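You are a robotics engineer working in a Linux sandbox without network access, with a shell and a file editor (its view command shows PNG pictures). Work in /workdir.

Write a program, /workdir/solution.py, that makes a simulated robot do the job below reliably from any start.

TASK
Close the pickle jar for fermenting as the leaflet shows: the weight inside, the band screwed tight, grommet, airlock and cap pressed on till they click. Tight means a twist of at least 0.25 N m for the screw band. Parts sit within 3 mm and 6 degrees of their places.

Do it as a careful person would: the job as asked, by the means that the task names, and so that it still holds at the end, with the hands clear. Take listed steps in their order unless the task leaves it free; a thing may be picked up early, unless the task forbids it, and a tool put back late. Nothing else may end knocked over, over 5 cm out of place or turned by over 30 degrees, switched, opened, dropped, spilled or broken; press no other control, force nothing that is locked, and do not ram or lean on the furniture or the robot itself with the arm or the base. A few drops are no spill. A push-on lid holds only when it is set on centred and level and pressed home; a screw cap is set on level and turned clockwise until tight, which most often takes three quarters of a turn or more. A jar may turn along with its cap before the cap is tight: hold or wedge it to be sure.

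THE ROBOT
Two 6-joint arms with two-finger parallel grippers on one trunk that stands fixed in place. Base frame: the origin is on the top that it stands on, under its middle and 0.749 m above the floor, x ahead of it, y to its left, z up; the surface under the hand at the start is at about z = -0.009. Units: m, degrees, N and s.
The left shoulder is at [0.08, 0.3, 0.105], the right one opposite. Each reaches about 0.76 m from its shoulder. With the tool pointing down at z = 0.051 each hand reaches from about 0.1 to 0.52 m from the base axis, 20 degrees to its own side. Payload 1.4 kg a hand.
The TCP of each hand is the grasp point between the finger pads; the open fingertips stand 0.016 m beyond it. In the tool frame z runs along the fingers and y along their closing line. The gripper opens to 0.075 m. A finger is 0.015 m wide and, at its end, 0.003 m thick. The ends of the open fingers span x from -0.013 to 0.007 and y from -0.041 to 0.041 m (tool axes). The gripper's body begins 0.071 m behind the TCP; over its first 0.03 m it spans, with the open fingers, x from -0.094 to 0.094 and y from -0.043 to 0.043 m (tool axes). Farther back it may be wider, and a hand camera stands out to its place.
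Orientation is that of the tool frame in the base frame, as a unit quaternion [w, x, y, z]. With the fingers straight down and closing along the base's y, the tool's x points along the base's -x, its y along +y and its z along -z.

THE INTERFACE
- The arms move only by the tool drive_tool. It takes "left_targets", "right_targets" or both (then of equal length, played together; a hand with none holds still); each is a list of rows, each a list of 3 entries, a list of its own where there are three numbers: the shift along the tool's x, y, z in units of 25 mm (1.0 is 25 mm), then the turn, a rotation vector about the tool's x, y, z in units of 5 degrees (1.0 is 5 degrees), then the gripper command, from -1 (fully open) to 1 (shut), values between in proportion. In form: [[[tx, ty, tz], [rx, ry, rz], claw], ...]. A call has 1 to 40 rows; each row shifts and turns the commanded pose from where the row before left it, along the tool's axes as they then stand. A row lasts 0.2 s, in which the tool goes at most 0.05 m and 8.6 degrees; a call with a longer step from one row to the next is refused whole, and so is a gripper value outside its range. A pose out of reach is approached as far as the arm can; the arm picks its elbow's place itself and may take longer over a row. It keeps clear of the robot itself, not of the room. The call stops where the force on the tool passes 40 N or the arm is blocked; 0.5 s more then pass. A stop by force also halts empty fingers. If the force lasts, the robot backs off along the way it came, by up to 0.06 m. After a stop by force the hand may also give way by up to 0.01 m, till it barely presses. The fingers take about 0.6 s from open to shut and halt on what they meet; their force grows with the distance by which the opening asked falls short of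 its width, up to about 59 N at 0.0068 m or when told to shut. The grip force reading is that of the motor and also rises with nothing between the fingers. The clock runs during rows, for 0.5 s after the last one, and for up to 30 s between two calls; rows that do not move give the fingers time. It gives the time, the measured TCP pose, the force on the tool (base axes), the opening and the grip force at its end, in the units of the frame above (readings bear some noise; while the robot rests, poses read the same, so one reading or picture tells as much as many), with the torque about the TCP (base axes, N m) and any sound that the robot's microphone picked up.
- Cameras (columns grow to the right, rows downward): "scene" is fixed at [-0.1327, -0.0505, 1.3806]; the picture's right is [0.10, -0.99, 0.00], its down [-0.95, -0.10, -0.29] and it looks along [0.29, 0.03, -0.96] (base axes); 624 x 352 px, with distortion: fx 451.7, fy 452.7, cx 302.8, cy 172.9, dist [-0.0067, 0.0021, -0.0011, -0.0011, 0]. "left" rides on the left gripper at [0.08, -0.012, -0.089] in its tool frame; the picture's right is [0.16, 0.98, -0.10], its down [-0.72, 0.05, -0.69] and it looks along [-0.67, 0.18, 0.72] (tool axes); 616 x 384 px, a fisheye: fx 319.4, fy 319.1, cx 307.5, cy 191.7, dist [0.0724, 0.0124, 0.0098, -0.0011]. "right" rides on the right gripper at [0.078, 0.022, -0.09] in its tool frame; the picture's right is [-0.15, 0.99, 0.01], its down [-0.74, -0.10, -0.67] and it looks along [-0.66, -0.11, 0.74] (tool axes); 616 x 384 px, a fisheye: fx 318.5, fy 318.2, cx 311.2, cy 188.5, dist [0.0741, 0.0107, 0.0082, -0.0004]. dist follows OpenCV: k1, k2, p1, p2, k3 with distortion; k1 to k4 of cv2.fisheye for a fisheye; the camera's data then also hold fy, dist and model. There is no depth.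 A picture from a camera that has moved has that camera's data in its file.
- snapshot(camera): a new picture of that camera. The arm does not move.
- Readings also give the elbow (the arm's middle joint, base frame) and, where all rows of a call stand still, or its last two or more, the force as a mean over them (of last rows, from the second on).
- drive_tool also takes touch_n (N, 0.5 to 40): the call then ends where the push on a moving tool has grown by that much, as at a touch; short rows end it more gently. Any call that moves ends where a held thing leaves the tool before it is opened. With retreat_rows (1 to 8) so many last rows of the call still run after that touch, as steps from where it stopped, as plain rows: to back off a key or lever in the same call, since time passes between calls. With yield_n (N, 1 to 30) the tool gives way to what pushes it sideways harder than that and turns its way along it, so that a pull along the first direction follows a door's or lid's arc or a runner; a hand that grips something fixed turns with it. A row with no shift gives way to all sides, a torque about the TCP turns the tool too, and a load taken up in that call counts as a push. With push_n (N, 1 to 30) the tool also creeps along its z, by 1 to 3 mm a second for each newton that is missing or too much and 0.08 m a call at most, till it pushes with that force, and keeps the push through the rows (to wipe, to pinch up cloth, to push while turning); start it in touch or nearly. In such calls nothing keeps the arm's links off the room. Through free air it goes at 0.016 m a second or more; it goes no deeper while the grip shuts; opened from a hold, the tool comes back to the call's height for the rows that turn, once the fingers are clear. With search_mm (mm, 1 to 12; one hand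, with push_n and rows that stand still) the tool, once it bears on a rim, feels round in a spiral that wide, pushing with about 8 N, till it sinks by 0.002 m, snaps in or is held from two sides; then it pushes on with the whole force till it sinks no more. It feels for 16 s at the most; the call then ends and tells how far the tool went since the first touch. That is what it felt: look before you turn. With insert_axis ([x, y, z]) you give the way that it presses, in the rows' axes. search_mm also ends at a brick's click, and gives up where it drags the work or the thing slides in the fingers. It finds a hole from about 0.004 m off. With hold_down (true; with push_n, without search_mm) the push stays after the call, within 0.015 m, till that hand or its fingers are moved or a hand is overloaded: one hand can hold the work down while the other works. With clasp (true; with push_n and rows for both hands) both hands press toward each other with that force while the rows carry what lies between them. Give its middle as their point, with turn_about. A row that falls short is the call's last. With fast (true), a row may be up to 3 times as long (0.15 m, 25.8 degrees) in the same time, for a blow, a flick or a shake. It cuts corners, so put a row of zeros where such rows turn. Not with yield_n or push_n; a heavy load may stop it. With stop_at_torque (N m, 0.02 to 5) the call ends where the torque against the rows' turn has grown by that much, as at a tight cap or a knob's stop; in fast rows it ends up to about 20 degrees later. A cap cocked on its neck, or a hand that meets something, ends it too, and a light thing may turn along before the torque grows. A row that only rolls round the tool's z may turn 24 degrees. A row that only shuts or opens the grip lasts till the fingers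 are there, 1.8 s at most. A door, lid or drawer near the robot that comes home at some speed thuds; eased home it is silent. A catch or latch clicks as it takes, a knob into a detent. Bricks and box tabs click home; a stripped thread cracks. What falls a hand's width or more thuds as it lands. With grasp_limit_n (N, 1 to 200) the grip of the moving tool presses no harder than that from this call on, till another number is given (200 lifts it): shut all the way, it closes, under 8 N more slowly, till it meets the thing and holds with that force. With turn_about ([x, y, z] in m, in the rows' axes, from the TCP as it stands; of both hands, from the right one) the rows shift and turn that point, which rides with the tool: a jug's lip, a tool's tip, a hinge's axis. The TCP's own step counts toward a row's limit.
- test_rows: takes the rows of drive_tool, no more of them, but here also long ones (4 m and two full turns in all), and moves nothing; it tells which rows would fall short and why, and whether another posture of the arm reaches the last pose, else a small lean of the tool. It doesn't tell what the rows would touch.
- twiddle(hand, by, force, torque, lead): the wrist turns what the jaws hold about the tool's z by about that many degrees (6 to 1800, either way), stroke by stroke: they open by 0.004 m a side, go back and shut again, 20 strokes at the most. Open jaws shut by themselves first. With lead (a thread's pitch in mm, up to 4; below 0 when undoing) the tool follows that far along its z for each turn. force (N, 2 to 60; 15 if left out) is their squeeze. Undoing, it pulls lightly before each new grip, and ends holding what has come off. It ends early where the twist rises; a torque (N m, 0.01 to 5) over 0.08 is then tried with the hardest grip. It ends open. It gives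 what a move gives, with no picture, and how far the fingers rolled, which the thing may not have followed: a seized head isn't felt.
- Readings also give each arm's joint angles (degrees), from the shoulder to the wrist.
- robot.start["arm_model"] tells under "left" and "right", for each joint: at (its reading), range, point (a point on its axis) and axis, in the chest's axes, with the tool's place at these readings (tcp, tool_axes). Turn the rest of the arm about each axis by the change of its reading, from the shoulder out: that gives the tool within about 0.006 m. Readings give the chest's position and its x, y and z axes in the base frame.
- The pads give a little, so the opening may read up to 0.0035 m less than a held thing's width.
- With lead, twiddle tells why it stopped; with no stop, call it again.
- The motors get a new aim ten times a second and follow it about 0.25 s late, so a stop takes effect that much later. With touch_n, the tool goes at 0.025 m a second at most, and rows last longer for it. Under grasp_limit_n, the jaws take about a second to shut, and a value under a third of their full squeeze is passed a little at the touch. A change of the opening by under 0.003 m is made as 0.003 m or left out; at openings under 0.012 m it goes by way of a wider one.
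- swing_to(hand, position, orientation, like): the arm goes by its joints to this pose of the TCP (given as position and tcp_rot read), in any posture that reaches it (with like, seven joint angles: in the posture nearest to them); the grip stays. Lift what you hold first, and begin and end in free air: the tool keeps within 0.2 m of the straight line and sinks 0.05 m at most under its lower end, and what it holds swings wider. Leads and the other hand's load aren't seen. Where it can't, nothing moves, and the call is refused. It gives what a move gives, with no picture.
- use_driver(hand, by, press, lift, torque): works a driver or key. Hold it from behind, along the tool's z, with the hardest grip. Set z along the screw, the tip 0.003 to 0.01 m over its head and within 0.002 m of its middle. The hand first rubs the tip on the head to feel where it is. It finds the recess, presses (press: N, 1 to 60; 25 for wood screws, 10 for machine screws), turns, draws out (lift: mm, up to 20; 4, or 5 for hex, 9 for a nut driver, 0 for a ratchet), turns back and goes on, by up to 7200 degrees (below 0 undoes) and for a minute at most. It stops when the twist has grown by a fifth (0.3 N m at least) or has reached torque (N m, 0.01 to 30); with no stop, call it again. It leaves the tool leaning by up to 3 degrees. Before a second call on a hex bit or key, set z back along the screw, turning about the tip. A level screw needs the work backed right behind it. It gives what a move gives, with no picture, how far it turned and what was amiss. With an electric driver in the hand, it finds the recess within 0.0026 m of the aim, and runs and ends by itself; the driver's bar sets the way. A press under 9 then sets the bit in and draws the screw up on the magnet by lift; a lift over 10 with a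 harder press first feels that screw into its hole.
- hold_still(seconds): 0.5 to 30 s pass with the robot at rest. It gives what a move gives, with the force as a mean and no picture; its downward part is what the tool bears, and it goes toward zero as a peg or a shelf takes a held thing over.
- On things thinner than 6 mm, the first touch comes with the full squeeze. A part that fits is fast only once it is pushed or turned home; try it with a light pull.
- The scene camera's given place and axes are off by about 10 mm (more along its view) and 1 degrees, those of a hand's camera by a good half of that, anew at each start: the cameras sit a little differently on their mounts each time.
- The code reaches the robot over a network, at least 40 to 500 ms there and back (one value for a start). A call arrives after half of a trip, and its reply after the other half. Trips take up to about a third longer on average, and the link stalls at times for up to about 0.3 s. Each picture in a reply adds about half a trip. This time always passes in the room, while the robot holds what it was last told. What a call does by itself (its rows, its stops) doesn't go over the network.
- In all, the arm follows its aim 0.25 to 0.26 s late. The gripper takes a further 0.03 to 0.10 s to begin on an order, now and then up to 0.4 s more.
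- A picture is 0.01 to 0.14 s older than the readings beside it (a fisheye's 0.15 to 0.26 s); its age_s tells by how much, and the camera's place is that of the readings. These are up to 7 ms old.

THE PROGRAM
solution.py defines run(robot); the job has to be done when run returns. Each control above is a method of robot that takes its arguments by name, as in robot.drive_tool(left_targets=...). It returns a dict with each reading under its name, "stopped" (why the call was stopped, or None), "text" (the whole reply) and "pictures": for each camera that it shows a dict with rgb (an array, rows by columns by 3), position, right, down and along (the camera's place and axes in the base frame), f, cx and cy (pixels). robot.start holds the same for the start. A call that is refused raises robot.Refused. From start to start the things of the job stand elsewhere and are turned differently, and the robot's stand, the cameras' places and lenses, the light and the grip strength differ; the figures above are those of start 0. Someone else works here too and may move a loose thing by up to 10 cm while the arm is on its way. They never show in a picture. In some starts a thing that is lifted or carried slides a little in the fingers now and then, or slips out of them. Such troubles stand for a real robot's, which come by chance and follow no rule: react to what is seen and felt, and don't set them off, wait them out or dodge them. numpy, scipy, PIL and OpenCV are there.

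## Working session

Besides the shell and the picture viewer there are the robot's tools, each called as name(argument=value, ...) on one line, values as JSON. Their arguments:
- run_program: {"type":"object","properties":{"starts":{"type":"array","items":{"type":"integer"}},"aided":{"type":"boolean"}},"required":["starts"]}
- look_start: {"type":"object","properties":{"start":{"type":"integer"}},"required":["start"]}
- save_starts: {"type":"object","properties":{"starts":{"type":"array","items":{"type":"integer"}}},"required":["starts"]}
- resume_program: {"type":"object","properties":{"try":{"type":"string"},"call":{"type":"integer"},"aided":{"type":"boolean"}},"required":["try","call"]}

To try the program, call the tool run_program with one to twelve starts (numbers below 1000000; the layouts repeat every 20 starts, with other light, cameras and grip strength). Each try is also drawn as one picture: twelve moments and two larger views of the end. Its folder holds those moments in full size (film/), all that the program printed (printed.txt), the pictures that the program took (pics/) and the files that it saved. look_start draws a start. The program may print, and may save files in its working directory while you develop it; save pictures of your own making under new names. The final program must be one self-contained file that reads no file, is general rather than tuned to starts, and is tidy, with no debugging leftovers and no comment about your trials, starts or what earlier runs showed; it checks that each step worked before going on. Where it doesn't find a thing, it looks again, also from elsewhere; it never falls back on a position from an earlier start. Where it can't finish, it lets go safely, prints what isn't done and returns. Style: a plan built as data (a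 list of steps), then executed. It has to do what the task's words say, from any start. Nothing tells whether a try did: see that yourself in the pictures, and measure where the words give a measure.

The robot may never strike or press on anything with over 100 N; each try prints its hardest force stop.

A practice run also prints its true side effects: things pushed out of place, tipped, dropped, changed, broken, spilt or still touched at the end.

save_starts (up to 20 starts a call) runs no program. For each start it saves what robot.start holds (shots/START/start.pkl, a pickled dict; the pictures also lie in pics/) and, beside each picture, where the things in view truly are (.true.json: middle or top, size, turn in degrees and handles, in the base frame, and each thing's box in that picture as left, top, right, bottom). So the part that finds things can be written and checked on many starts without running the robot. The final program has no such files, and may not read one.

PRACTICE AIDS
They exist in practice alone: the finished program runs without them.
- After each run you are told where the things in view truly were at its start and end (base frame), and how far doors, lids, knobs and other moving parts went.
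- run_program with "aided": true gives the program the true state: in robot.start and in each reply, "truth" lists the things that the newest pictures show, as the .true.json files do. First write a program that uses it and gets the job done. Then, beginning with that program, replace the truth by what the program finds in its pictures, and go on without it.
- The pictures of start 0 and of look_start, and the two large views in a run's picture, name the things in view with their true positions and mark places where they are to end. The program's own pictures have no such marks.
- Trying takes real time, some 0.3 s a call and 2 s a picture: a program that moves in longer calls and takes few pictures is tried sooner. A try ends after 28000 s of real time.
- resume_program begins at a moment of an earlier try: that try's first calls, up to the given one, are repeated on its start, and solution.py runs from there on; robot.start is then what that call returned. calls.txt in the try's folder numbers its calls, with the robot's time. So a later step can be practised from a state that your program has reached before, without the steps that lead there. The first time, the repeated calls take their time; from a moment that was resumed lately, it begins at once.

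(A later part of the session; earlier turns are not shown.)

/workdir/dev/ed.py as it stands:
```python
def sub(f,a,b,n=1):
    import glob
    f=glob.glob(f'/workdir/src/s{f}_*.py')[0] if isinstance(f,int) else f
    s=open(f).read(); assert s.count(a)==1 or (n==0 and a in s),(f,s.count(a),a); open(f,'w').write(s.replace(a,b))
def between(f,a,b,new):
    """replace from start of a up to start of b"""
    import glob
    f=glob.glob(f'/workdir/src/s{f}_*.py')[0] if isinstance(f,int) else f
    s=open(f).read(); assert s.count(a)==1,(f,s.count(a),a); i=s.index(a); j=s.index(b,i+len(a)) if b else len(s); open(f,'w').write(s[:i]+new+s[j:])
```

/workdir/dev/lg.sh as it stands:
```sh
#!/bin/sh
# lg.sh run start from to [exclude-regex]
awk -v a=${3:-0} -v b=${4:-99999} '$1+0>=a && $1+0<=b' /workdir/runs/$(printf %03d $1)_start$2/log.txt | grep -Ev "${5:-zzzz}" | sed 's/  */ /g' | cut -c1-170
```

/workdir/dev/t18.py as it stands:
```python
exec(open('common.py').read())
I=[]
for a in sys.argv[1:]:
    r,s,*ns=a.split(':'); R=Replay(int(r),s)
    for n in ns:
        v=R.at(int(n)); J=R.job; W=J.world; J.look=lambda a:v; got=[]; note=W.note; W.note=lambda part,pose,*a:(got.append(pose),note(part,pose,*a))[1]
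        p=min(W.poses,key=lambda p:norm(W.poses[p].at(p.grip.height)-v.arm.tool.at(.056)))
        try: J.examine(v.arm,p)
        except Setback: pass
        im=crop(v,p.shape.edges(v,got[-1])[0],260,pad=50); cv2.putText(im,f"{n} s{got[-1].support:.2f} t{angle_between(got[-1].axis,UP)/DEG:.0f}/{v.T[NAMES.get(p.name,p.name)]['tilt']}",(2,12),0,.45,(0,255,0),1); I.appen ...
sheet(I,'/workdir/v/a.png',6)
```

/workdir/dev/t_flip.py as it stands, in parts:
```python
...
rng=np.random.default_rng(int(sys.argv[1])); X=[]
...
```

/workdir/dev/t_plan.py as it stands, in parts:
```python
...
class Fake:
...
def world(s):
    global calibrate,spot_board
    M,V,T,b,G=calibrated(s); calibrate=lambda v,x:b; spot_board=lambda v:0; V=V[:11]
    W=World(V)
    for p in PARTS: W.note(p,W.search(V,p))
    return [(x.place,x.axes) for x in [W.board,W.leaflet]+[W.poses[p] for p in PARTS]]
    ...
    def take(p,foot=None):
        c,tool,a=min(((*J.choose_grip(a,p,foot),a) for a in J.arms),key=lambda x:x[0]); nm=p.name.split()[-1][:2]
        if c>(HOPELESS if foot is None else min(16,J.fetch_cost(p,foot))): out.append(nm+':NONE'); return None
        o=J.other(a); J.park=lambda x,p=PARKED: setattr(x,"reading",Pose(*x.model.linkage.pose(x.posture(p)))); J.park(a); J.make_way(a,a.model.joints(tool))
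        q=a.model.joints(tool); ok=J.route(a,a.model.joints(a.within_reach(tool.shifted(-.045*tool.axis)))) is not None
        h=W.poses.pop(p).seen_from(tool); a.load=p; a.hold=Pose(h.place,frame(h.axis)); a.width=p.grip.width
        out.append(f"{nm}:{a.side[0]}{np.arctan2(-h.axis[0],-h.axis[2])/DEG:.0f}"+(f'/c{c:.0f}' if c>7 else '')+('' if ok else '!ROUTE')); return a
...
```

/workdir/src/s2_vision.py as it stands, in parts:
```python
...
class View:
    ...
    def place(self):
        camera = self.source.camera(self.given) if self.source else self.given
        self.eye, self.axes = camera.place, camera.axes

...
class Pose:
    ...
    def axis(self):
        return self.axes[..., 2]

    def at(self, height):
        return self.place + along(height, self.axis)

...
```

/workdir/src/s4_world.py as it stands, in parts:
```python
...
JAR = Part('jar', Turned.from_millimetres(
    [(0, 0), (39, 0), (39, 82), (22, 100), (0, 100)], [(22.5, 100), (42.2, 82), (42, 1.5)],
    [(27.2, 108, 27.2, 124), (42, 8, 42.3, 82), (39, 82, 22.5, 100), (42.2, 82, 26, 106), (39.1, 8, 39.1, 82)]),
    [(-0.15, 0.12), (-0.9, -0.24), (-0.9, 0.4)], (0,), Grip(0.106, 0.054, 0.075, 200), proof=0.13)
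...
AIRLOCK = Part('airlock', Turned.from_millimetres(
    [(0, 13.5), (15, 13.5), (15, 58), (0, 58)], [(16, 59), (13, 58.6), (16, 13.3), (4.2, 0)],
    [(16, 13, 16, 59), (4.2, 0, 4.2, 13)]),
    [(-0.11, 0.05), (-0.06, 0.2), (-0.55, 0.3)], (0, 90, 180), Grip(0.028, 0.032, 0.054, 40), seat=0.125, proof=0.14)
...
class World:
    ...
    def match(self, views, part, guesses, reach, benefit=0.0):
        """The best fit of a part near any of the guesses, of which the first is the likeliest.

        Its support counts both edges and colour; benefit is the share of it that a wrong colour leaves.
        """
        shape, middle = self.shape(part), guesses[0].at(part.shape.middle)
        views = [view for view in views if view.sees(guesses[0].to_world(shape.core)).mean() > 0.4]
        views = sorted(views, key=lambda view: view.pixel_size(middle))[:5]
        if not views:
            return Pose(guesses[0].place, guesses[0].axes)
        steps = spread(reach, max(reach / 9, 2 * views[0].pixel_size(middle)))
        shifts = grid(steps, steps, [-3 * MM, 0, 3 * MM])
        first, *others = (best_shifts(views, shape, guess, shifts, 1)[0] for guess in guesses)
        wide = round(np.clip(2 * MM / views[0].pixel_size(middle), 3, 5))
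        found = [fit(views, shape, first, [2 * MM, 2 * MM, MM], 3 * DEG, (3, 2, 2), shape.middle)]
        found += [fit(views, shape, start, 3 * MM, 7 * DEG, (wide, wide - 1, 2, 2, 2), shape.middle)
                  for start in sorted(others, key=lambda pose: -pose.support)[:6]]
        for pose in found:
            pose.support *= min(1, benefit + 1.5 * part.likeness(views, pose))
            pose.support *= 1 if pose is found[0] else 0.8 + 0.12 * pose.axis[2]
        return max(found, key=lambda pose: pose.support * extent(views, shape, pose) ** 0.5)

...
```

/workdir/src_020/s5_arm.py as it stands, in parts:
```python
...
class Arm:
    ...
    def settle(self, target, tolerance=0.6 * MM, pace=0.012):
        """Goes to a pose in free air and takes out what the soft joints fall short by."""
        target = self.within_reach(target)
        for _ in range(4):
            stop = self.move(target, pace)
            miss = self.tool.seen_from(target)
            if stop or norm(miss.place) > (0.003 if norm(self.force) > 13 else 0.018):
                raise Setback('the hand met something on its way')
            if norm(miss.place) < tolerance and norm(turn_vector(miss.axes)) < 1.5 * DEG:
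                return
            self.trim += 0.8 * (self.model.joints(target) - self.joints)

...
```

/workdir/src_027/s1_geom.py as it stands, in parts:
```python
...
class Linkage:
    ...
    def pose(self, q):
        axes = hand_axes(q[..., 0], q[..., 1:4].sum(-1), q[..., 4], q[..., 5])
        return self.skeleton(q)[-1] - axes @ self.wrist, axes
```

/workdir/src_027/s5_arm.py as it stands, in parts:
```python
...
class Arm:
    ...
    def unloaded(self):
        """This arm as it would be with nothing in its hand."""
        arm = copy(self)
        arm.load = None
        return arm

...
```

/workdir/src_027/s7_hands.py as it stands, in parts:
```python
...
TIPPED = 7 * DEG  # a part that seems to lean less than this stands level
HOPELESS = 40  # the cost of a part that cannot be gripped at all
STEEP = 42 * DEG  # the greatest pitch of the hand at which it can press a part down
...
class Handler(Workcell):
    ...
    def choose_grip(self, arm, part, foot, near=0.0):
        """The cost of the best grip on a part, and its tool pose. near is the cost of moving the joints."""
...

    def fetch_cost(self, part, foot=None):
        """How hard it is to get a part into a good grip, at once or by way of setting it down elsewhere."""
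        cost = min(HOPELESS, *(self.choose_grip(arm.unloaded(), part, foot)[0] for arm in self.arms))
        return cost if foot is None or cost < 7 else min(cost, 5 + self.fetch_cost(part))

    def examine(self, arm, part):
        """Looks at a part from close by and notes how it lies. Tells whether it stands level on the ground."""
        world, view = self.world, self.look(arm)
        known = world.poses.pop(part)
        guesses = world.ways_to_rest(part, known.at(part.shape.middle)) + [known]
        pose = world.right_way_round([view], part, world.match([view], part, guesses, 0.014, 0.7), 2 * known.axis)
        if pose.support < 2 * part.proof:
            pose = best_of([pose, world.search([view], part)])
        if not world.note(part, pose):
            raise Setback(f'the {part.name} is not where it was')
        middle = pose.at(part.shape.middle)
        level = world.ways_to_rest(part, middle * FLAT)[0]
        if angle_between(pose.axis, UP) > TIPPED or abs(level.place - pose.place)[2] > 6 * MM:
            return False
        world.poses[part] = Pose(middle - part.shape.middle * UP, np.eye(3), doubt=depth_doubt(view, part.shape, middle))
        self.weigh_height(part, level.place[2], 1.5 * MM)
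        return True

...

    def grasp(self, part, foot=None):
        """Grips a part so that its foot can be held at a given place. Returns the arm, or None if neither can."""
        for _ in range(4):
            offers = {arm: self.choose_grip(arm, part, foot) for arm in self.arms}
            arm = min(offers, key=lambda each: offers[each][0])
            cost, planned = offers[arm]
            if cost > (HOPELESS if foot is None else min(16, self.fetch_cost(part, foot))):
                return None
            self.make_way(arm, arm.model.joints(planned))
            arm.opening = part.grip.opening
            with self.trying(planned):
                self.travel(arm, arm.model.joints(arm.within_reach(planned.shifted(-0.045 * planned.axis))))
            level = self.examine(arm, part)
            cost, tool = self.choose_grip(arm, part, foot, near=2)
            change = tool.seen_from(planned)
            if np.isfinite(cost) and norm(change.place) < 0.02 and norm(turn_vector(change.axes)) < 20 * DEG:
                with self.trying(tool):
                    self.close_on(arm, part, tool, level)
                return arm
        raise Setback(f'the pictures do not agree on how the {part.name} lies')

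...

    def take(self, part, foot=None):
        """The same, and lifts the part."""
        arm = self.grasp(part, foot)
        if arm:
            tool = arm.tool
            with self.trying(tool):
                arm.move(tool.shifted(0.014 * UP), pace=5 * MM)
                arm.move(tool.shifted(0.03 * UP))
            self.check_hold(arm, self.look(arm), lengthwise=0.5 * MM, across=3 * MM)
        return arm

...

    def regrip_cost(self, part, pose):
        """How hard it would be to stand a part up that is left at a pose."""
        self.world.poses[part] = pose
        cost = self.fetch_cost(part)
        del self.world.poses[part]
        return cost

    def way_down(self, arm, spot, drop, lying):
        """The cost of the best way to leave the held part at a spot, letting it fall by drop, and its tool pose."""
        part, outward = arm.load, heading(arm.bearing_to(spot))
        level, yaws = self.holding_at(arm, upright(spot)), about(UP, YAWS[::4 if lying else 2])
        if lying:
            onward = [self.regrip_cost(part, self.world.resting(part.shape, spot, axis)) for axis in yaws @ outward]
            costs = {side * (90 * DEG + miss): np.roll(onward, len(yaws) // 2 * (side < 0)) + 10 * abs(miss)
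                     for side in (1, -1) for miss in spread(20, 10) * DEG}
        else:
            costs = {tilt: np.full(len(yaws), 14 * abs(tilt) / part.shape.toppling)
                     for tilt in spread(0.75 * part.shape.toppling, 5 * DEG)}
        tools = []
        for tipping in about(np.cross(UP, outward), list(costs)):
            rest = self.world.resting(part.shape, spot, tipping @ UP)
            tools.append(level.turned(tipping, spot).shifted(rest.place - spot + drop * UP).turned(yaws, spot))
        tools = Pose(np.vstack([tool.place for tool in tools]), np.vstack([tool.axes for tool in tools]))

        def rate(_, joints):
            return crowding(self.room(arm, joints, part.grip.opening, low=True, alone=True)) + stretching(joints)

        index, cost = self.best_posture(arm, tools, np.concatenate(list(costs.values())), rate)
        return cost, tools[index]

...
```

```bash
cd /workdir/dev && ./lg.sh 27 99 195 300 '^ *[0-9]+ +[lr] n[0-9]|sight |blend|lower \(|grip |hold |watch|twist' | cut -c1-160 | head -60; python t18.py 27:99:202:204:221:257:259
```

```text
 195 inspect
 197 like 0.98
 199 like 0.98
 199 INSPECT sealing ring True me(-0.1 0.2 -0.4) t0.3 T(1 0 0) t0
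 199 === lay the lid on the ring t=412.5
 199 present
 199 take
 202 note vented lid True s0.40 (397 217 17) t179.8 T(392 217 19) t180
 202 rearrange
 202 take
 204 note vented lid False s0.26 (400 217 17) t179.6 T(392 217 19) t180
 204 PRINT Setback: the vented lid is not where it was.
 204 recover
 204 present
 204 find
 219 take
 221 note vented lid False s0.28 (398 217 17) t179.6 T(392 217 19) t180
 221 PRINT Setback: the vented lid is not where it was.
 221 recover
 221 present
 221 find
 226 note vented lid False s0.15 (165 213 -1) t1.6 T(392 217 19) t180
 241 note vented lid False s0.06 (399 218 15) t178.7 T(392 217 19) t180
 255 note vented lid False s0.04 (399 218 15) t178.7 T(392 217 19) t180
 255 note vented lid True s0.43 (397 218 12) t0.4 T(392 217 19) t180
 255 take
 257 note vented lid True s0.38 (398 218 17) t179.8 T(392 217 19) t180
 257 rearrange
 257 take
 259 note vented lid True s0.30 (398 218 18) t179.8 T(392 217 19) t180
 269 set_down
 277 LOWERED -6.3 T(255 140 119) t61
 277 let_go
 280 take
 280 rearrange
 280 take
 282 note vented lid True s0.82 (252 172 14) t0.5 T(246 172 19) t0
 282 weigh 12.3 -> (252.0 172.3 11.6)
 284 note vented lid True s0.71 (252 171 17) t0.3 T(246 172 19) t0
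 284 weigh 12.3 -> (251.6 171.3 12.6)
 293 LOWERED -0.5 
 293 weigh 12.1 -> (251.8 171.2 12.1)
```

View /workdir/v/a.png

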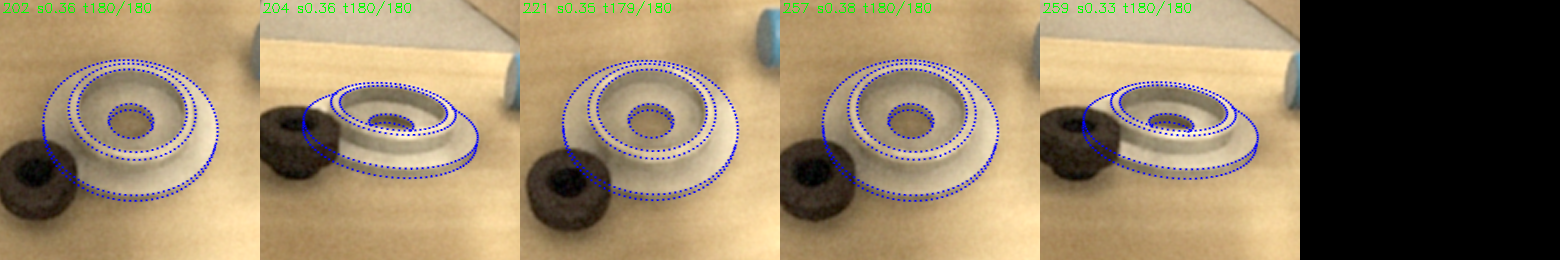

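```bash
cd /workdir/dev && cat > e.py <<'E'
from ed import *
sub(4,'0.8 + 0.12 * pose.axis[2]','0.8 + 0.12 * max(0, pose.axis[2])')
E
python e.py; cat t_find.py; time python t_srv.py 24 27 | cut -c1-170
```

```text
exec(open('common.py').read())
import re
def truth_frame(W,T):
    tb=T['board']; return W.board.carrying(upright(np.zeros(3)).seen_from(Pose(foot(tb)+.015*UP,about(UP,tb['yaw']*DEG))))
def one(d):
    R=Replay(d); V=[]; out=[]
    notes={int(m[1]):m[2] for m in re.finditer(r'^ *(\d+) +note (.*?) (True|False)',open(d+'/log.txt').read(),re.M)}
    for L in R.looks:
        if not L['world']: continue
        if L['side']=='scene' and not (V and V[-1].L['caller']=='tour' and L['n'] in notes): V=[]
        elif L['caller'] not in('<listcomp>','find','tour','close_up','confirm'): V=[]; continue
        V.append(R.at(L)); n=next((k for k in (L['n'],L['n']+1) if k in notes),None)
        if n is None or (n!=L['n'] and any(l['n']==n for l in R.looks)): continue
        p=BY[notes[n]]; W=R.job.world; W.poses.pop(p,None); q=W.search(V,p); t=V[-1].T[NAMES.get(p.name,p.name)]
        c=truth_frame(W,V[-1].T).to_world(np.array(t['centre'])); e=norm((q.at(p.shape.middle)-c)*FLAT)*1e3
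        print(R.name,f"{V[0].L['n']}:{L['n']}",len(V),p.name,f"s{q.support:.2f} e{e:.0f} t{angle_between(q.axis,UP)/DEG:.0f}/{t['tilt']}",(c*1e3).round(),flush=True)
pmap(one,[d for a in sys.argv[1:] for d in ([rundir(*map(int,a.split(':')))] if ':' in a else rundirs(int(a)))])
024:80 ja.41 ba.71 li.72 ri.61 ca.71 fl.60 we.41 gr.32 ai.30 23s
024:82 ja.33 ba.46 li.66 ri.70 ca.67 fl.56 we.49 gr.38 ai.26 25s
024:85 ja.35 ba.58 li.51 ri.73 ca.68 fl.72 we.45 gr.61 ai.32 26s
024:84 ja.32 ba.66 li.66 ri.73 ca.67 fl.25 we.33 gr.57 ai.43 32s
024:86 ja.38 ba.51 li.74 ri.77 ca.62 fl.72 we.55 gr.64 ai.39 24s
024:87 ja.38 ba.62 li.70 ri.60 ca.43(e2 t3/37) fl.43 we.26 gr.64 ai.28 27s
024:90 ja.37 ba.72 li.76 ri.62 ca.52 fl.69 we.35 gr.49 ai.35 26s
024:91 ja.11(e63 t1/0)!! ba.73 li.81 ri.80 ca.54 fl.72 we.47 gr.63 ai.27 25s
024:93 ja.37 ba.67 li.75 ri.59 ca.56 fl.57 we.43 gr.65 ai.32 23s
024:94 ja.37 ba.56 li.71 ri.75 ca.73 fl.65 we.51 gr.53 ai.30 25s
024:95 ja.33 ba.64 li.60 ri.69 ca.72 fl.61 we.32 gr.52 ai.43 25s
024:97 ja.34 ba.60 li.63 ri.49 ca.72 fl.76 we.54 gr.60 ai.43 26s
027:102 ja.32 ba.50 li.72 ri.75 ca.65 fl.66 we.37 gr.48 ai.25 23s
027:114 ja.41 ba.57 li.76 ri.70 ca.69 fl.67 we.52 gr.54 ai.34 25s
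027:115 ja.14 ba.67 li.67 ri.66 ca.66 fl.51 we.42 gr.49 ai.41 22s
027:117 ja.31 ba.66 li.67 ri.58 ca.74 fl.70 we.55 gr.54 ai.34 25s
027:81 ja.38 ba.66 li.74 ri.75 ca.64 fl.62 we.42 gr.54 ai.38 26s
027:83 ja.37 ba.66 li.74 ri.73 ca.74 fl.74 we.42 gr.55 ai.39 27s
027:88 ja.30 ba.59 li.77 ri.76 ca.66 fl.67 we.39 gr.53 ai.26 28s
027:89 ja.15 ba.50 li.69 ri.72 ca.67 fl.53 we.55 gr.53 ai.39 24s
027:92 ja.34 ba.50 li.56 ri.68 ca.56 fl.63 we.51 gr.49 ai.26 27s
027:96 ja.34 ba.59 li.69 ri.79 ca.76 fl.69 we.42 gr.45 ai.38 26s
027:98 ja.39 ba.75 li.69 ri.70 ca.60 fl.62 we.45 gr.57 ai.29 27s
027:99 ja.31 ba.66 li.75 ri.66 ca.72 fl.70 we.46 gr.67 ai.26 27s
real	5m20.469s
user	10m2.439s
sys	0m6.073s
```

```bash
cd /workdir/dev && ./lg.sh 27 114 470 700 '^ *[0-9]+ +[lr] n[0-9]|sight |blend|lower \(|hold |watch|twist| take$|let_go' | cut -c1-130 | head -70
```

```text
 474 SEAT grommet own mid(-0.4 -1.3 13.6) t0.9 T(1 -2 15) t0
 475 SEAT grommet side mid(1.4 -0.6 14.0) t0.9 T(1 -2 15) t0
 480 SEAT grommet own mid(-0.8 0.2 15.1) t0.5 T(0 0 16) t1
 481 SEAT grommet side mid(-0.4 0.3 14.9) t0.5 T(0 0 16) t1
 481 PRESENTED grommet l p11 me(-0.4 -0.0 14.7) T(0 0 16) t1
 490 LOWERED -1.0 T(1 0 1) t1
 496 ! drive_tool {'heard': 'snap'}
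 496 LOWERED -2.8 T(1 -1 0) t0
 500 === press the airlock into the grommet t=1069.1
 500 present
 500 grip left cost 14.6 q(-66 41 -49 9 22 69) pitch 66
 500 grip right cost inf q(38 53 -159 178 5 -177) pitch 20
 500 rearrange
 500 grip left cost 17.0 q(-67 41 -48 8 23 69) pitch 65
 500 grip right cost 7.1 q(39 94 -126 79 5 1) pitch 45
 503 note airlock True s0.30 (340 -65 28) t90.7 T(350 -64 23) t90
 503 grip right cost 8.6 q(40 95 -127 81 2 2) pitch 45
 512 set_down
 519 LOWERED -0.2 T(260 -119 23) t90
 524 grip left cost 13.0 q(-80 38 -42 6 27 52) pitch 66
 524 grip right cost inf q(44 -45 -172 292 1 -177) pitch 20
 524 rearrange
 524 grip left cost 15.3 q(-80 37 -41 5 28 51) pitch 65
 524 grip right cost 5.1 q(43 119 -140 64 2 2) pitch 50
 526 note airlock True s0.30 (250 -117 29) t89.8 T(261 -117 23) t90
 526 grip right cost 6.1 q(43 119 -139 64 3 2) pitch 50
 535 set_down
 543 LOWERED 1.4 T(280 -89 23) t90
 547 grip left cost 11.5 q(-77 43 -52 10 28 53) pitch 64
 547 grip right cost inf q(46 8 -172 238 1 -177) pitch 20
 547 rearrange
 547 grip left cost 13.9 q(-77 43 -53 11 27 53) pitch 65
 547 grip right cost 5.2 q(45 109 -134 69 2 3) pitch 50
 549 note airlock True s0.28 (270 -89 28) t89.9 T(280 -88 23) t90
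 549 grip right cost 6.2 q(45 109 -134 68 2 2) pitch 50
 559 set_down
 566 LOWERED 1.2 T(261 -118 23) t90
 570 grip left cost 13.0 q(-80 38 -42 6 27 52) pitch 66
 570 grip right cost inf q(45 -46 -172 292 0 -177) pitch 20
 570 rearrange
 570 grip left cost 15.3 q(-80 37 -41 5 28 51) pitch 65
 570 grip right cost 5.1 q(43 119 -140 64 2 2) pitch 50
 572 note airlock True s0.30 (251 -119 29) t89.7 T(261 -118 23) t90
 572 grip right cost 6.2 q(42 119 -139 63 3 2) pitch 50
 582 set_down
 589 LOWERED 1.1 T(280 -91 23) t90
 593 PRINT Setback: there is no good grip on the airlock.
 593 recover
 593 present
 593 grip left cost 11.5 q(-77 43 -52 10 28 53) pitch 64
 593 grip right cost inf q(46 7 -172 239 0 -176) pitch 20
 593 rearrange
 593 grip left cost 13.9 q(-77 43 -53 11 27 54) pitch 65
 593 grip right cost 5.2 q(45 109 -134 69 2 3) pitch 50
 595 note airlock True s0.27 (270 -90 29) t90.1 T(280 -89 23) t90
 595 grip right cost 6.2 q(45 110 -134 69 2 3) pitch 50
 605 set_down
 611 LOWERED 1.8 T(260 -120 23) t90
 614 grip left cost 13.1 q(-80 37 -41 6 26 52) pitch 66
 614 grip right cost inf q(45 -51 -172 297 -0 -176) pitch 20
 614 rearrange
 614 grip left cost 15.4 q(-80 36 -40 5 27 52) pitch 65
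 614 grip right cost 5.1 q(43 120 -139 63 2 3) pitch 50
 616 note airlock True s0.31 (250 -121 29) t89.8 T(260 -120 23) t90
 616 grip right cost 6.2 q(43 120 -139 63 3 2) pitch 50
 625 set_down
 632 LOWERED 1.3 T(280 -89 23) t90
 638 grip left cost 11.5 q(-77 42 -52 11 28 53) pitch 64
 638 grip right cost inf q(45 9 -172 237 1 -177) pitch 20
 638 rearrange
```

```bash
cd /workdir/dev && cat > e.py <<'E'
from ed import *
between(7,'    def fetch_cost(','    def examine(','''    def grip_cost(self, part, foot):
        return min(HOPELESS, *(self.choose_grip(arm.unloaded(), part, foot)[0] for arm in self.arms))

    def fetch_cost(self, part, foot):
        """How hard it is to get a part into a good grip, at once or by way of setting it down elsewhere."""
        cost = self.grip_cost(part, foot)
        return cost if cost < 7 else min(cost, 5 + self.grip_cost(part, None))

''')
sub(7,'''    def grasp(self, part, foot=None):
        """Grips a part so that its foot can be held at a given place. Returns the arm, or None if neither can."""
''','''    def grasp(self, part, foot=None, leeway=HOPELESS - AWKWARD):
        """Grips a part so that its foot can be held at a given place, and returns the arm.

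        Returns None if that is worse by more than leeway than setting the part down elsewhere first.
        """
''')
sub(7,"if cost > (HOPELESS if foot is None else min(16, self.fetch_cost(part, foot))):","if cost > min(AWKWARD, self.fetch_cost(part, foot)) + leeway:")
sub(7,'''    def take(self, part, foot=None):
        """The same, and lifts the part."""
        arm = self.grasp(part, foot)
''','''    def take(self, part, *terms):
        """Grasps a part on the given terms and lifts it. Returns the arm, or None."""
        arm = self.grasp(part, *terms)
''')
sub(7,"HOPELESS = 40  # the cost of a part that cannot be gripped at all","AWKWARD, HOPELESS = 16, 40  # the costs of a poor grip, and of a part that cannot be gripped at all")
between(7,'    def regrip_cost(','    def way_down(','''    def regrip_cost(self, part, pose):
        """How hard it would be to stand a part up that is left at a pose: the airlock on the jar, others anywhere."""
        poses = self.world.poses
        poses[part] = pose
        cost = self.grip_cost(part, poses[JAR].at(part.seat + 0.02) if part is AIRLOCK and JAR in poses else None)
        del poses[part]
        return cost

''')
sub(7,'''        for _ in range(4):
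            arm = self.take(part, foot)
''','''        for leeway in (0, 3, 6, 12):
            arm = self.take(part, foot, leeway)
''')
E
python e.py; grep -n "fetch_cost\|\.take(\|\.grasp(" ../src/*.py debug.py t_plan.py t_flip.py; cat t_flip.py; cat t_plan.py; cat ../src/s5_arm.py
```

```text
../src/s7_hands.py:77:    def fetch_cost(self, part, foot):
../src/s7_hands.py:114:            if cost > min(AWKWARD, self.fetch_cost(part, foot)) + leeway:
../src/s7_hands.py:155:        arm = self.grasp(part, *terms)
../src/s7_hands.py:279:            arm = gaps[each] < 0.11 and self.take(each)
../src/s7_hands.py:297:            arm = self.take(part, foot, leeway)
../src/s8_job.py:17:        grips = [self.fetch_cost(step.part, spot + step.clearance * UP)
../src/s8_job.py:41:        return loose and self.fetch_cost(step.part, poses[JAR].at(step.clearance)) >= HOPELESS
../src/s8_job.py:235:            arm = self.grasp(part, world.poses[part].place)
t_plan.py:19:        if c>(HOPELESS if foot is None else min(16,J.fetch_cost(p,foot))): out.append(nm+':NONE'); return None
src=open('t_plan.py').read()
src=src.replace("def one(s):\n","def one(x):\n    s,pi,rest,yaw,where=x\n").replace("out=[f'{s}']","out=[f'{s} {PARTS[pi].name} {rest} {where}']")
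i=src.index("        out.append(str((W.poses[JAR]"); j=src.index("    except Setback")
src=src[:i]+'''        p=PARTS[pi]; st=[t for t in PLAN if t.part is p][0]
        for t in PLAN[2:PLAN.index(st)]: del W.poses[t.part]; W.fitted.append(t.part)
        W.poses[p]=W.resting(p.shape,W.poses[JAR].place+np.r_[where,0],np.cos(rest*DEG)*UP+np.sin(rest*DEG)*heading(yaw*DEG))
        J.fetch(p,W.poses[JAR].at(st.clearance))
'''+src[j:src.index("if __name__")]
exec(src)
rng=np.random.default_rng(int(sys.argv[1])); X=[]
for i,p in enumerate(PARTS):
    for r in p.rests[1:]:
        if len(sys.argv)>2 and p.name.split()[-1] not in sys.argv[2:]: continue
        for k in range(2): X.append((17,i,r,rng.uniform(0,360),(rng.uniform(.08,.16)*heading(rng.uniform(0,3.5))[:2]).round(2)))
pmap(one,X)
exec(open('common.py').read())
class Fake:
    class Refused(Exception): pass
def world(s):
    global calibrate,spot_board
    M,V,T,b,G=calibrated(s); calibrate=lambda v,x:b; spot_board=lambda v:0; V=V[:11]
    W=World(V)
    for p in PARTS: W.note(p,W.search(V,p))
    return [(x.place,x.axes) for x in [W.board,W.leaflet]+[W.poses[p] for p in PARTS]]
def job(s):
    r=Fake(); r.start=survey_log(s)[0]; J=Job(r); E=pickle.load(open('cal.pkl','rb'))[s][0]
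    for a in J.arms: a.model.errors=E[a.side]; a.reading=Pose(*a.model.linkage.pose(a.posture(PARKED)))
    W=J.world=World.__new__(World); W.board,W.leaflet,*P=[Pose(*x) for x in pickle.load(open('worlds.pkl','rb'))[s]]; W.table=W.board.place[2]-.015; W.fixtures=[(a.model.stand.to_world(a.model.linkage.base), FOOT_PLATE) for a in J.arms]+list(MAST); W.poses=dict(zip(PARTS,P)); W.fitted=[]
    return J
def one(s):
    J=job(s); W=J.world; t0=time.time(); out=[f'{s}']
    def take(p,foot=None):
        c,tool,a=min(((*J.choose_grip(a,p,foot),a) for a in J.arms),key=lambda x:x[0]); nm=p.name.split()[-1][:2]
        if c>(HOPELESS if foot is None else min(16,J.fetch_cost(p,foot))): out.append(nm+':NONE'); return None
        o=J.other(a); J.park=lambda x,p=PARKED: setattr(x,"reading",Pose(*x.model.linkage.pose(x.posture(p)))); J.park(a); J.make_way(a,a.model.joints(tool))
        q=a.model.joints(tool); ok=J.route(a,a.model.joints(a.within_reach(tool.shifted(-.045*tool.axis)))) is not None
        h=W.poses.pop(p).seen_from(tool); a.load=p; a.hold=Pose(h.place,frame(h.axis)); a.width=p.grip.width
        out.append(f"{nm}:{a.side[0]}{np.arctan2(-h.axis[0],-h.axis[2])/DEG:.0f}"+(f'/c{c:.0f}' if c>7 else '')+('' if ok else '!ROUTE')); return a
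    J.take=take; J.berth=float(os.environ.get("B",J.berth)); J.travel=lambda a,g: J.route(a,g) is None and out.append('!ROUTE2')
    for a in J.arms: a.settle=a.lower=lambda *x:0
    def let_go(a,t):
        P=t.carrying(a.hold); out.append(f'->{(P.place[:2]*100).round()}t{angle_between(P.axis,UP)/DEG:.0f}'.replace('.','')); W.poses[a.load]=W.resting(a.load.shape,P.at(a.load.shape.middle),UP if P.axis[2]>.9 else unit(P.axis*FLAT)); a.load=None
    J.let_go=let_go; J.examine=lambda *a:True
    try:
        out.append(str((W.poses[JAR].place[:2]*100).round()).replace('.','')); J.station_jar()
        for st in PLAN[2:]:
            a=J.fetch(st.part,W.poses[JAR].at(st.part.seat+st.entry+.006)); a.load=None; W.fitted.append(st.part)
    except Setback as e: out.append('SETBACK '+str(e))
    print(*out,'%.0fs'%(time.time()-t0),flush=True)
if __name__=='__main__':
    if not os.path.exists('worlds.pkl'): pickle.dump(pmap(world,range(20)),open('worlds.pkl','wb'))
    pmap(one,[int(a) for a in sys.argv[1:]] or range(20))


# ---------------------------------------------------------------- moving an arm

class Setback(Exception):
    """An attempt went wrong in a way that another attempt may put right."""


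class Link:
    """The robot's controls. Counts how often push fits were heard to snap home, and to pop out again."""

    def __init__(self, robot):
        self.robot, self.snaps, self.pops = robot, 0, 0

    def call(self, control, **arguments):
        try:
            reply = getattr(self.robot, control)(**arguments)
        except self.robot.Refused as refusal:
            raise Setback(f'{control} was refused: {refusal}') from refusal
        heard = str(reply.get('heard'))
        self.snaps += heard.count('snap')
        self.pops += heard.count('pop')
        return reply

    def picture(self, camera):
        return self.call('snapshot', camera=camera)['pictures'][camera]


def stepped(a, b, count):
    return [a + (b - a) * (i + 1) / count for i in range(count)]


class Arm:
    """One arm. The poses that it is given are true ones; its model turns them into commands."""
    WRIST_GIVE = np.array([0, 0, 0, 0.1, 0.1, 0])  # radians for each newton metre

    def __init__(self, link, side):
        self.link, self.side, self.sign = link, side, 1 if side == 'left' else -1
        start = link.robot.start
        self.note(start)
        linkage = Linkage(start['arm_model'][side], np.array(start['chest position']))
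        self.model = ArmModel(linkage, self.reading, View(start['pictures'][side]), self.width)
        self.aim, self.trim, self.adrift, self.opening = self.reading, np.zeros(6), True, FULL_OPENING
        self.load = self.hold = self.dropped = None

    def note(self, reply):
        axes = Rotation.from_quat(np.roll(reply[f'{self.side}_tcp_rot'], -1)).as_matrix()
        self.reading = Pose(np.array(reply[f'{self.side}_position']), axes)
        self.force = np.array(reply.get(f'{self.side}_mean force', reply[f'{self.side}_force']))
        self.moment = np.array(reply[f'{self.side}_moment'])
        self.width = reply[f'{self.side}_gripper_width']

    @property
    def joints(self):
        return self.model.linkage.joints(self.reading.place, self.reading.axes)

    @property
    def tool(self):
        return self.model.true(self.reading)

    @property
    def held(self):
        """Where the part in the hand is."""
        return self.tool.carrying(self.hold)

    def unloaded(self):
        """This arm as it would be with nothing in its hand."""
        arm = copy(self)
        arm.load = None
        return arm

    def slack(self, pose):
        return self.model.slack(self.model.joints(pose))

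    def height_over(self, target):
        return (self.tool.place - target.place)[2]

    def bearing_to(self, point):
        return bearing(point - self.model.linkage.base)

    def look(self):
        return self.model.view(self.link.picture(self.side), self.width)

    def spheres(self, joints, opening):
        """Middles and radii of spheres that cover the hand, its load, the arm and, last of all, its foot."""
        hand = [(*point, 0.029) for point in grid([-0.072, -0.040, -0.005], spread(0.072, 0.036), [-0.09])]
        hand += [(*point, 0.016) for point in grid([-0.083, -0.066], spread(0.051, 0.017), [-0.06])]
        hand += [(*self.model.mount.place, 0.026), (0.03, 0, -0.13, 0.02), (-0.044, 0, -0.125, 0.04)]
        for near, far in zip(FINGER_SECTIONS, FINGER_SECTIONS[1:]):
            for front, _, _, back in stepped(far, near, 4):
                radius = back[1] / 2
                hand += [(x, side * (opening / 2 + radius), front[2] - 1.5 * MM, radius)
                         for side in (1, -1) for x in np.linspace(front[0] + radius, back[0] - radius, 3)]
        if self.load:
            hull = self.load.shape.hull
            hand += [(*point, 0) for point in self.hold.to_world(np.vstack([hull, hull[::2] * [0.5, 0.5, 1]]))]
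        hand, tool, chain = np.array(hand), self.model.pose(joints), self.model.skeleton(joints)
        shares = np.r_[5, 4.5, np.linspace(4, 3, 6), np.linspace(2, 1, 7), 0.5]
        links = np.maximum(0, 1 - abs(shares[:, None] - np.arange(6))) @ chain
        middles = tool.place[..., None, :] + hand[:, :3] @ np.swapaxes(tool.axes, -1, -2)
        droop = 0.25 * np.minimum(0, hand[:, 0]) * np.maximum(0, tool.axes[..., 2, :1])  # of a hand that is pitched back
        return np.concatenate([middles + along(droop, UP), links], -2), np.r_[hand[:, 3], [0.045] * len(shares)]

    def own_room(self, joints, middles, radii):
        """The least gap between the hand's spheres and the arm's own base and upper arm."""
        middles, radii = middles[:, radii < 0.045], radii[radii < 0.045]
        chain = self.model.skeleton(joints)[:, :, None]
        gaps = []
        for a, b, radius in ((chain[:, 0], chain[:, 1], 0.06), (chain[:, 1], chain[:, 2], 0.05)):
            share = np.clip(dot(middles - a, b - a) / dot(b - a, b - a), 0, 1)
            gaps.append(norm(middles - a - along(share, b - a)) - radius - radii)
        return np.min(gaps, (0, 2))

    def within_reach(self, pose):
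        """A pose, pitched up about the foot of the load as far as the arm needs in order to reach it."""
        centre = pose.to_world(self.hold.place) if self.load else pose.place
        pitched = pose.turned(about(heading(self.model.joints(pose)[0] - np.pi / 2), np.arange(60) * DEG), centre)
        return pitched[np.argmax(self.slack(pitched) > DEG)]

    def posture(self, degrees):
        return np.radians(degrees) * [self.sign, 1, 1, 1, self.sign, self.sign]

    def raised(self, joints, height, reach):
        """A posture like the given one, with the tool at least that high and at most that far out."""
        tool = self.model.pose(joints)
        out = (tool.place - self.model.linkage.base) * FLAT
        shift = max(0, height - tool.place[2]) * UP - max(0, norm(out) - reach) * heading(joints[0])
        tool = self.within_reach(tool.shifted(shift))
        return self.model.joints(tool) if shift.any() and self.slack(tool) > 0 else joints

    def path(self, postures):
        """Joint angles, one set for each row, that lead through the postures."""
        rows = []
        for a, b in zip(postures, postures[1:]):
            places, axes = self.model.linkage.pose(np.array([a] + stepped(a, b, 10)))
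            turns = norm(turn_vector(np.swapaxes(axes[:-1], 1, 2) @ axes[1:]))
            count = 10 * max(norm(np.diff(places, axis=0)).max() / 0.025, turns.max() / (7 * DEG))
            rows += stepped(a, b, int(count + 0.99))
        return np.array(rows or postures[-1:])

    def drive(self, aims, **options):
        """Commands a series of poses as they are read. Returns why it stopped early, if it did."""
        claw = 1 - 2 * min(self.opening / FULL_OPENING, 1)
        for first in range(0, len(aims), 40):
            chunk = aims[first:first + 40]
            steps = [after.seen_from(before) for before, after in zip([self.aim] + chunk, chunk)]
            rows = [[(step.place / 0.025).tolist(), (turn_vector(step.axes) / (5 * DEG)).tolist(), claw]
                    for step in steps]
            reply = self.link.call('drive_tool', **{f'{self.side}_targets': rows}, **options)
            self.note(reply)
            self.aim = chunk[-1]
            stop = reply['stopped'] or next((key for key in reply if 'out of reach' in key), '')
            if stop:
                self.aim, self.trim, self.adrift = self.reading, np.zeros(6), True
            if self.load and ('left the tool' in stop or self.width < 0.4 * self.load.grip.width):
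                self.dropped, self.load = self.load, None
                raise Setback(f'the {self.dropped.name} slipped out of the fingers')
            if stop:
                return stop
        return None

    def command(self, target, push=0.0):
        """The aim for a true pose, allowing for how the wrist gives under a downward push."""
        joints = self.model.joints(target)
        levers = (self.model.pose(joints + 1e-4 * np.eye(6)).place - self.model.pose(joints).place)[:, 2] / 1e-4
        joints = np.clip(joints + self.trim - push * levers * self.WRIST_GIVE, *self.model.limits)
        return Pose(*self.model.linkage.pose(joints))

    def line_to(self, aim, pace):
        step = aim.seen_from(self.aim)
        whole = np.r_[step.place, turn_vector(step.axes)]
        count = 1 + int(max(norm(whole[:3]) / pace, norm(whole[3:]) / (5 * DEG)))
        return [self.aim.carrying(Pose(way[:3], turn(way[3:]))) for way in stepped(0, whole, count)]

    def move(self, target, pace=0.012, push=0.0, **options):
        """Goes straight to a pose, by at most pace in each row."""
        target = self.within_reach(target)
        if self.slack(target) < -2 * DEG:
            raise Setback('a pose is out of reach')
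        aims = self.line_to(self.command(target, push), pace)
        return self.drive(aims + aims[-1:] * 2, **options)

    def settle(self, target, tolerance=0.6 * MM, pace=0.012):
        """Goes to a pose in free air and takes out what the soft joints fall short by."""
        target = self.within_reach(target)
        for attempt in range(8):
            stop = self.move(target, pace)
            miss = self.tool.seen_from(target)
            if stop or norm(miss.place) > (0.003 if norm(self.force) > 13 else 0.018):
                raise Setback('the hand met something on its way')
            if max(norm(miss.place), 0.025 * norm(turn_vector(miss.axes))) < max(tolerance, attempt * 0.3 * MM):
                return
            self.trim += 0.8 * (self.model.joints(target) - self.joints)
        raise Setback('the hand does not come to rest where it should')

    def lower(self, target, force, beyond):
        """Goes down to a pose, or a little beyond it, till a force or a click ends that. Returns the height left."""
        height, push, friction, snaps = self.height_over(target), 0.0, None, self.link.snaps
        while push < force and self.link.snaps == snaps and self.height_over(target) > -beyond:
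            height -= 2 * MM if friction is None or height < 0.012 or push > 3 else 4 * MM
            aim, before = target.shifted(height * UP), self.tool
            if self.move(aim, push=push) or height < -0.05:
                break
            friction = min(self.force[2], 4.0) if friction is None else friction
            push = max(0.0, self.force[2] - friction)
            if push < 3 and self.height_over(before) < -0.7 * MM:
                centred = self.tool.shifted((aim.place - self.tool.place) * FLAT)
                self.trim += 0.6 * (self.model.joints(centred) - self.joints)
        return self.height_over(target)

    def ease_off(self, target):
        """Rises over a pose till the hand barely pushes down, and returns where it then is."""
        for _ in range(5):
            if self.force[2] < 7:
                break
            self.move(target.shifted((self.height_over(target) - MM) * UP))
        return target.shifted(self.height_over(target) * UP)

    def follow(self, path):
        """Goes along a path of joint angles through free air. If it is stopped, it backs off and returns why."""
        if self.adrift:
            self.aim, self.adrift = self.reading, False
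            quaternion = np.roll(Rotation.from_matrix(self.aim.axes).as_quat(), 1)
            with suppress(Setback):
                self.link.call('swing_to', hand=self.side, position=self.aim.place.tolist(), orientation=quaternion.tolist())
        self.trim = np.zeros(6)
        aims = Pose(*self.model.linkage.pose(path))
        stop = self.drive(self.line_to(aims[0], 0.04) + [aims[i] for i in [*range(1, len(path)), -1, -1]])
        if self.load is not JAR and norm(self.force) > 9 and norm(self.reading.place - self.aim.place) > 8 * MM:
            stop = 'the hand bears on something'
        if stop:
            self.drive(self.line_to(aims[max(0, norm(path - self.joints).argmin() - 3)], 0.012))
        return stop

    def set_fingers(self, opening, force=None):
        self.opening = opening
        self.drive([self.aim] * 2, **({'grasp_limit_n': force} if force else {}))
```

```bash
cd /workdir/dev && python - <<'E'
from ed import *
sub('t_plan.py',"def take(p,foot=None):","def take(p,foot=None,leeway=24):")
sub('t_plan.py',"(HOPELESS if foot is None else min(16,J.fetch_cost(p,foot)))","min(16,J.fetch_cost(p,foot))+leeway")
sub('t_flip.py',"for k in range(2): X.append((17,","for k in range(int(os.environ.get('K',2))): X.append((int(rng.integers(20)),")
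E
K=6 python t_flip.py 1 airlock | cut -c1-260
```

```text
10 airlock 90 [-0.11  0.03] ai:NONE ai:r70/c19 ->[ 38 -10]t80 ai:r60/c11 5s
5 airlock 90 [-0.07  0.04] ai:l58/c10 1s
9 airlock 90 [-0.09 -0.02] ai:NONE ai:r-85/c23 ->[28  3]t90 ai:l60/c10 7s
2 airlock 90 [0.01 0.09] ai:NONE ai:l-45 ->[28 -4]t90 ai:r50/c8 5s
6 airlock 90 [-0.09  0.05] ai:l58/c10 1s
8 airlock 90 [-0.1   0.04] ai:NONE ai:r-50/c8 ->[29  2]t90 ai:l50/c9 7s
5 airlock 180 [0.07 0.1 ] ai:NONE ai:l-135/c23 ->[43 27]t110 ai:l58/c10 5s
1 airlock 180 [-0.15 -0.04] ai:NONE ai:r-135/c22 ->[24 -5]t100 ai:r66/c10 6s
3 airlock 180 [-0.08  0.12] ai:NONE ai:NONE SETBACK there is no way to grip the airlock 1s
14 airlock 180 [0.11 0.05] ai:NONE ai:l145/c24 ->[40 15]t110 ai:l50/c9 5s
15 airlock 180 [-0.    0.12] ai:NONE ai:l-130/c22 ->[33  5]t100 ai:l58/c10 6s
18 airlock 180 [-0.13  0.02] ai:NONE ai:l-135/c21 ->[26  1]t100 ai:l58/c10 6s
```

```bash
cd /workdir/dev && ./lg.sh 27 88 258 274 'sight |blend|grip |hold |watch' | cut -c1-190 | head -30; echo; ./lg.sh 27 89 60 125 '^ *[0-9]+ +[lr] n[0-9]|blend|lower \(|grip |watch|twist' | cut -c1-160 | head -50
```

```text
 258 SEAT vented lid own mid(3.1 -2.1 31.5) t1.0 T(4 -2 32) t1
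 259 r n3 (254 126 171) e(0.7 -0.9 -3.1) F(3 5 3) Mz-0.06 w51.7 me(0.6 -1.1 16.9) t0.4 T(3 -2 17) t1
 260 r n3 (254 126 165) e(1.0 -0.9 -3.7) F(2 5 2) Mz-0.04 w51.7 me(0.9 -1.1 10.4) t0.5 T(3 -2 10) t1
 261 r n3 (253 126 168) e(0.7 -1.5 -3.5) F(1 1 0) Mz0.03 w51.7 me(-0.2 -0.9 13.5) t0.2 T(3 -1 13) t1
 262 SEAT vented lid own mid(1.8 -1.2 13.9) t0.3 T(3 -1 13) t1
 263 r n3 (251 128 168) e(0.2 -0.4 -3.3) F(3 5 2) Mz-0.03 w51.7 me(-0.6 0.3 13.7) t0.1 T(0 0 13) t0
 264 SEAT vented lid own mid(-0.9 0.6 14.0) t0.4 T(0 0 13) t0
 264 PRESENTED vented lid r p22 me(-0.9 0.5 13.9) T(0 0 13) t0
 265 r n3 (251 127 164) e(0.3 -1.2 -2.8) F(3 6 3) Mz-0.03 w51.7 me(-0.5 -0.5 9.2) t0.1 T(0 0 9) t1
 266 r n3 (252 129 166) e(0.8 0.2 0.1) F(-3 -6 -3) Mz-0.01 w51.7 me(0.5 1.5 11.9) t0.5 T(0 2 12) t0
 267 r n3 (251 126 161) e(0.0 -0.9 -2.7) F(1 1 -0) Mz0.01 w51.7 me(-0.7 -1.0 6.8) t0.2 T(-1 -1 7) t1
 268 r n3 (252 129 166) e(0.7 1.3 0.1) F(-3 -6 -4) Mz0.04 w51.7 me(0.6 2.2 11.2) t0.5 T(1 2 12) t0
 269 r n3 (251 126 161) e(0.1 -0.7 -2.8) F(3 7 3) Mz-0.02 w51.7 me(-0.6 -1.9 6.6) t0.5 T(-1 -1 7) t1
 270 r n3 (252 129 165) e(0.7 1.2 -0.8) F(-3 -6 -4) Mz0.00 w51.7 me(0.6 1.8 10.5) t0.4 T(1 2 11) t0
 271 r n3 (251 126 162) e(0.1 -0.5 -2.8) F(3 7 3) Mz-0.01 w51.7 me(-0.5 -1.5 7.4) t0.4 T(-1 -1 7) t1
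 272 r n3 (252 128 166) e(0.5 0.9 -0.1) F(-3 -6 -3) Mz0.02 w51.7 me(0.3 1.3 11.4) t0.5 T(0 1 12) t0
 272 PRINT Setback: the hand does not come to rest where it should.
 272 recover
 273 r n5 (252 127 201) e(1.4 0.3 -0.1) F(-3 -5 -3) Mz-0.07 w51.7 me(1.1 0.6 46.7) t3.6 T(0 0 47) t3
 273 present
 274 r n3 (252 127 185) e(0.6 -0.2 -0.5) F(-1 -2 -0) Mz0.01 w51.7 me(0.6 -0.2 30.5) t1.2 T(0 0 32) t1

 68 sight check_hold ['l'] r21 s0.51 d(0.7 0.1 1.0) ax(-4.3 0.6) sd(1.3 0.1 1.6)
 68 hold glass weight (0.2 0.3 -0.9) ax(-5.8 0.1)
 70 sight check_hold ['l'] r21 s0.45 d(-0.8 0.5 1.5) ax(-2.2 1.6) sd(1.0 0.8 1.6)
 70 hold glass weight (0.2 0.2 -1.4) ax(-5.8 0.1)
 70 sight sight_seat ['l'] r42 s0.40 d(0.3 -0.3 -1.5) ax(0.2 -0.1) sd(0.5 0.4 1.3)
 70 SEAT glass weight own mid(0.2 0.8 51.2) t2.7 T(1 0 49) t1
 75 sight check_hold ['l'] r21 s0.46 d(-0.4 0.4 0.7) ax(-0.4 0.0) sd(1.0 0.8 1.6)
 75 hold glass weight (0.3 0.2 -1.6) ax(-5.6 0.1)
 75 sight sight_seat ['l'] r42 s0.41 d(-0.7 0.4 1.1) ax(0.1 -0.5) sd(0.5 0.4 1.3)
 75 SEAT glass weight own mid(1.1 -0.2 33.2) t0.4 T(1 -1 34) t4
 76 sight sight_gap ['r'] r42 s0.15 d(3.6 10.1 -2.3) ax(-0.2 0.2) sd(1.3 1.5 1.3)
 76 sight sight_gap ['r'] r21 s0.25 d(-0.5 -0.5 -0.0) ax(0.4 -1.4) sd(2.8 3.2 1.9)
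 76 SEAT glass weight side mid(-0.0 -0.2 34.3) t0.4 T(1 -1 34) t4
 76 PRESENTED glass weight l p6 me(0.5 0.3 34.1) T(1 -1 34) t4
 91 LOWERED 0.7 T(1 -2 2) t4
 92 sight check_hold ['l'] r21 s0.38 d(0.7 0.1 0.7) ax(0.1 0.1) sd(0.9 0.8 1.6)
 92 hold glass weight (0.2 0.7 -2.0) ax(-5.7 0.3)
 92 let_go
 95 inspect
 97 sight views_of_top ['l'] r42 s0.28 d(2.0 -2.2 7.0) ax(0.5 -0.2) sd(0.8 0.7 1.1)
 97 sight inspect ['l'] r39 s0.24 d(-1.9 2.7 -4.9) ax(-6.6 0.5) sd(1.3 1.1 1.3)
 97 like 0.76
 99 sight views_of_top ['r'] r42 s0.27 d(5.2 10.7 3.7) ax(-0.1 0.0) sd(1.3 1.4 1.3)
 99 sight inspect ['r'] r39 s0.21 d(-0.9 -2.5 -5.3) ax(-6.0 -1.2) sd(2.0 2.3 1.7)
 99 like 0.77
 99 INSPECT glass weight False me(0.8 0.1 -0.2) t6.3 T(1 -1 -1) t0
 99 PRINT Setback: the glass weight does not sit in its place.
 99 recover
 99 inspect
 101 sight views_of_top ['l'] r42 s0.29 d(1.8 -1.9 7.2) ax(0.5 -0.1) sd(0.8 0.7 1.1)
 101 sight inspect ['l'] r39 s0.25 d(-2.0 2.9 -4.6) ax(-7.2 0.7) sd(1.3 1.1 1.3)
 101 like 0.66
 103 sight views_of_top ['r'] r42 s0.27 d(5.5 10.4 -3.4) ax(-0.0 0.0) sd(1.3 1.4 1.3)
 103 sight inspect ['r'] r39 s0.21 d(-0.8 -1.1 0.1) ax(-0.6 -0.2) sd(2.0 2.3 1.7)
 103 like 0.73
 103 INSPECT glass weight True me(0.6 0.4 -0.5) t4.9 T(1 -1 -1) t0
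 103 === lay the sealing ring on the rim t=212.4
 103 present
 103 take
 106 note sealing ring True s0.79 (236 -152 12) t0.2 T(232 -158 15) t0
 106 weigh 8.7 -> (235.9 -151.9 8.5)
 113 LOWERED 0.0 
 113 weigh 8.5 -> (235.9 -151.9 8.5)
 125 sight check_hold ['r'] r27 s0.70 d(2.4 1.9 -0.8) ax(-0.7 0.1) sd(1.1 0.3 1.4)
 125 hold sealing ring (-2.7 -23.6 0.4) ax(-15.3 0.6)
```

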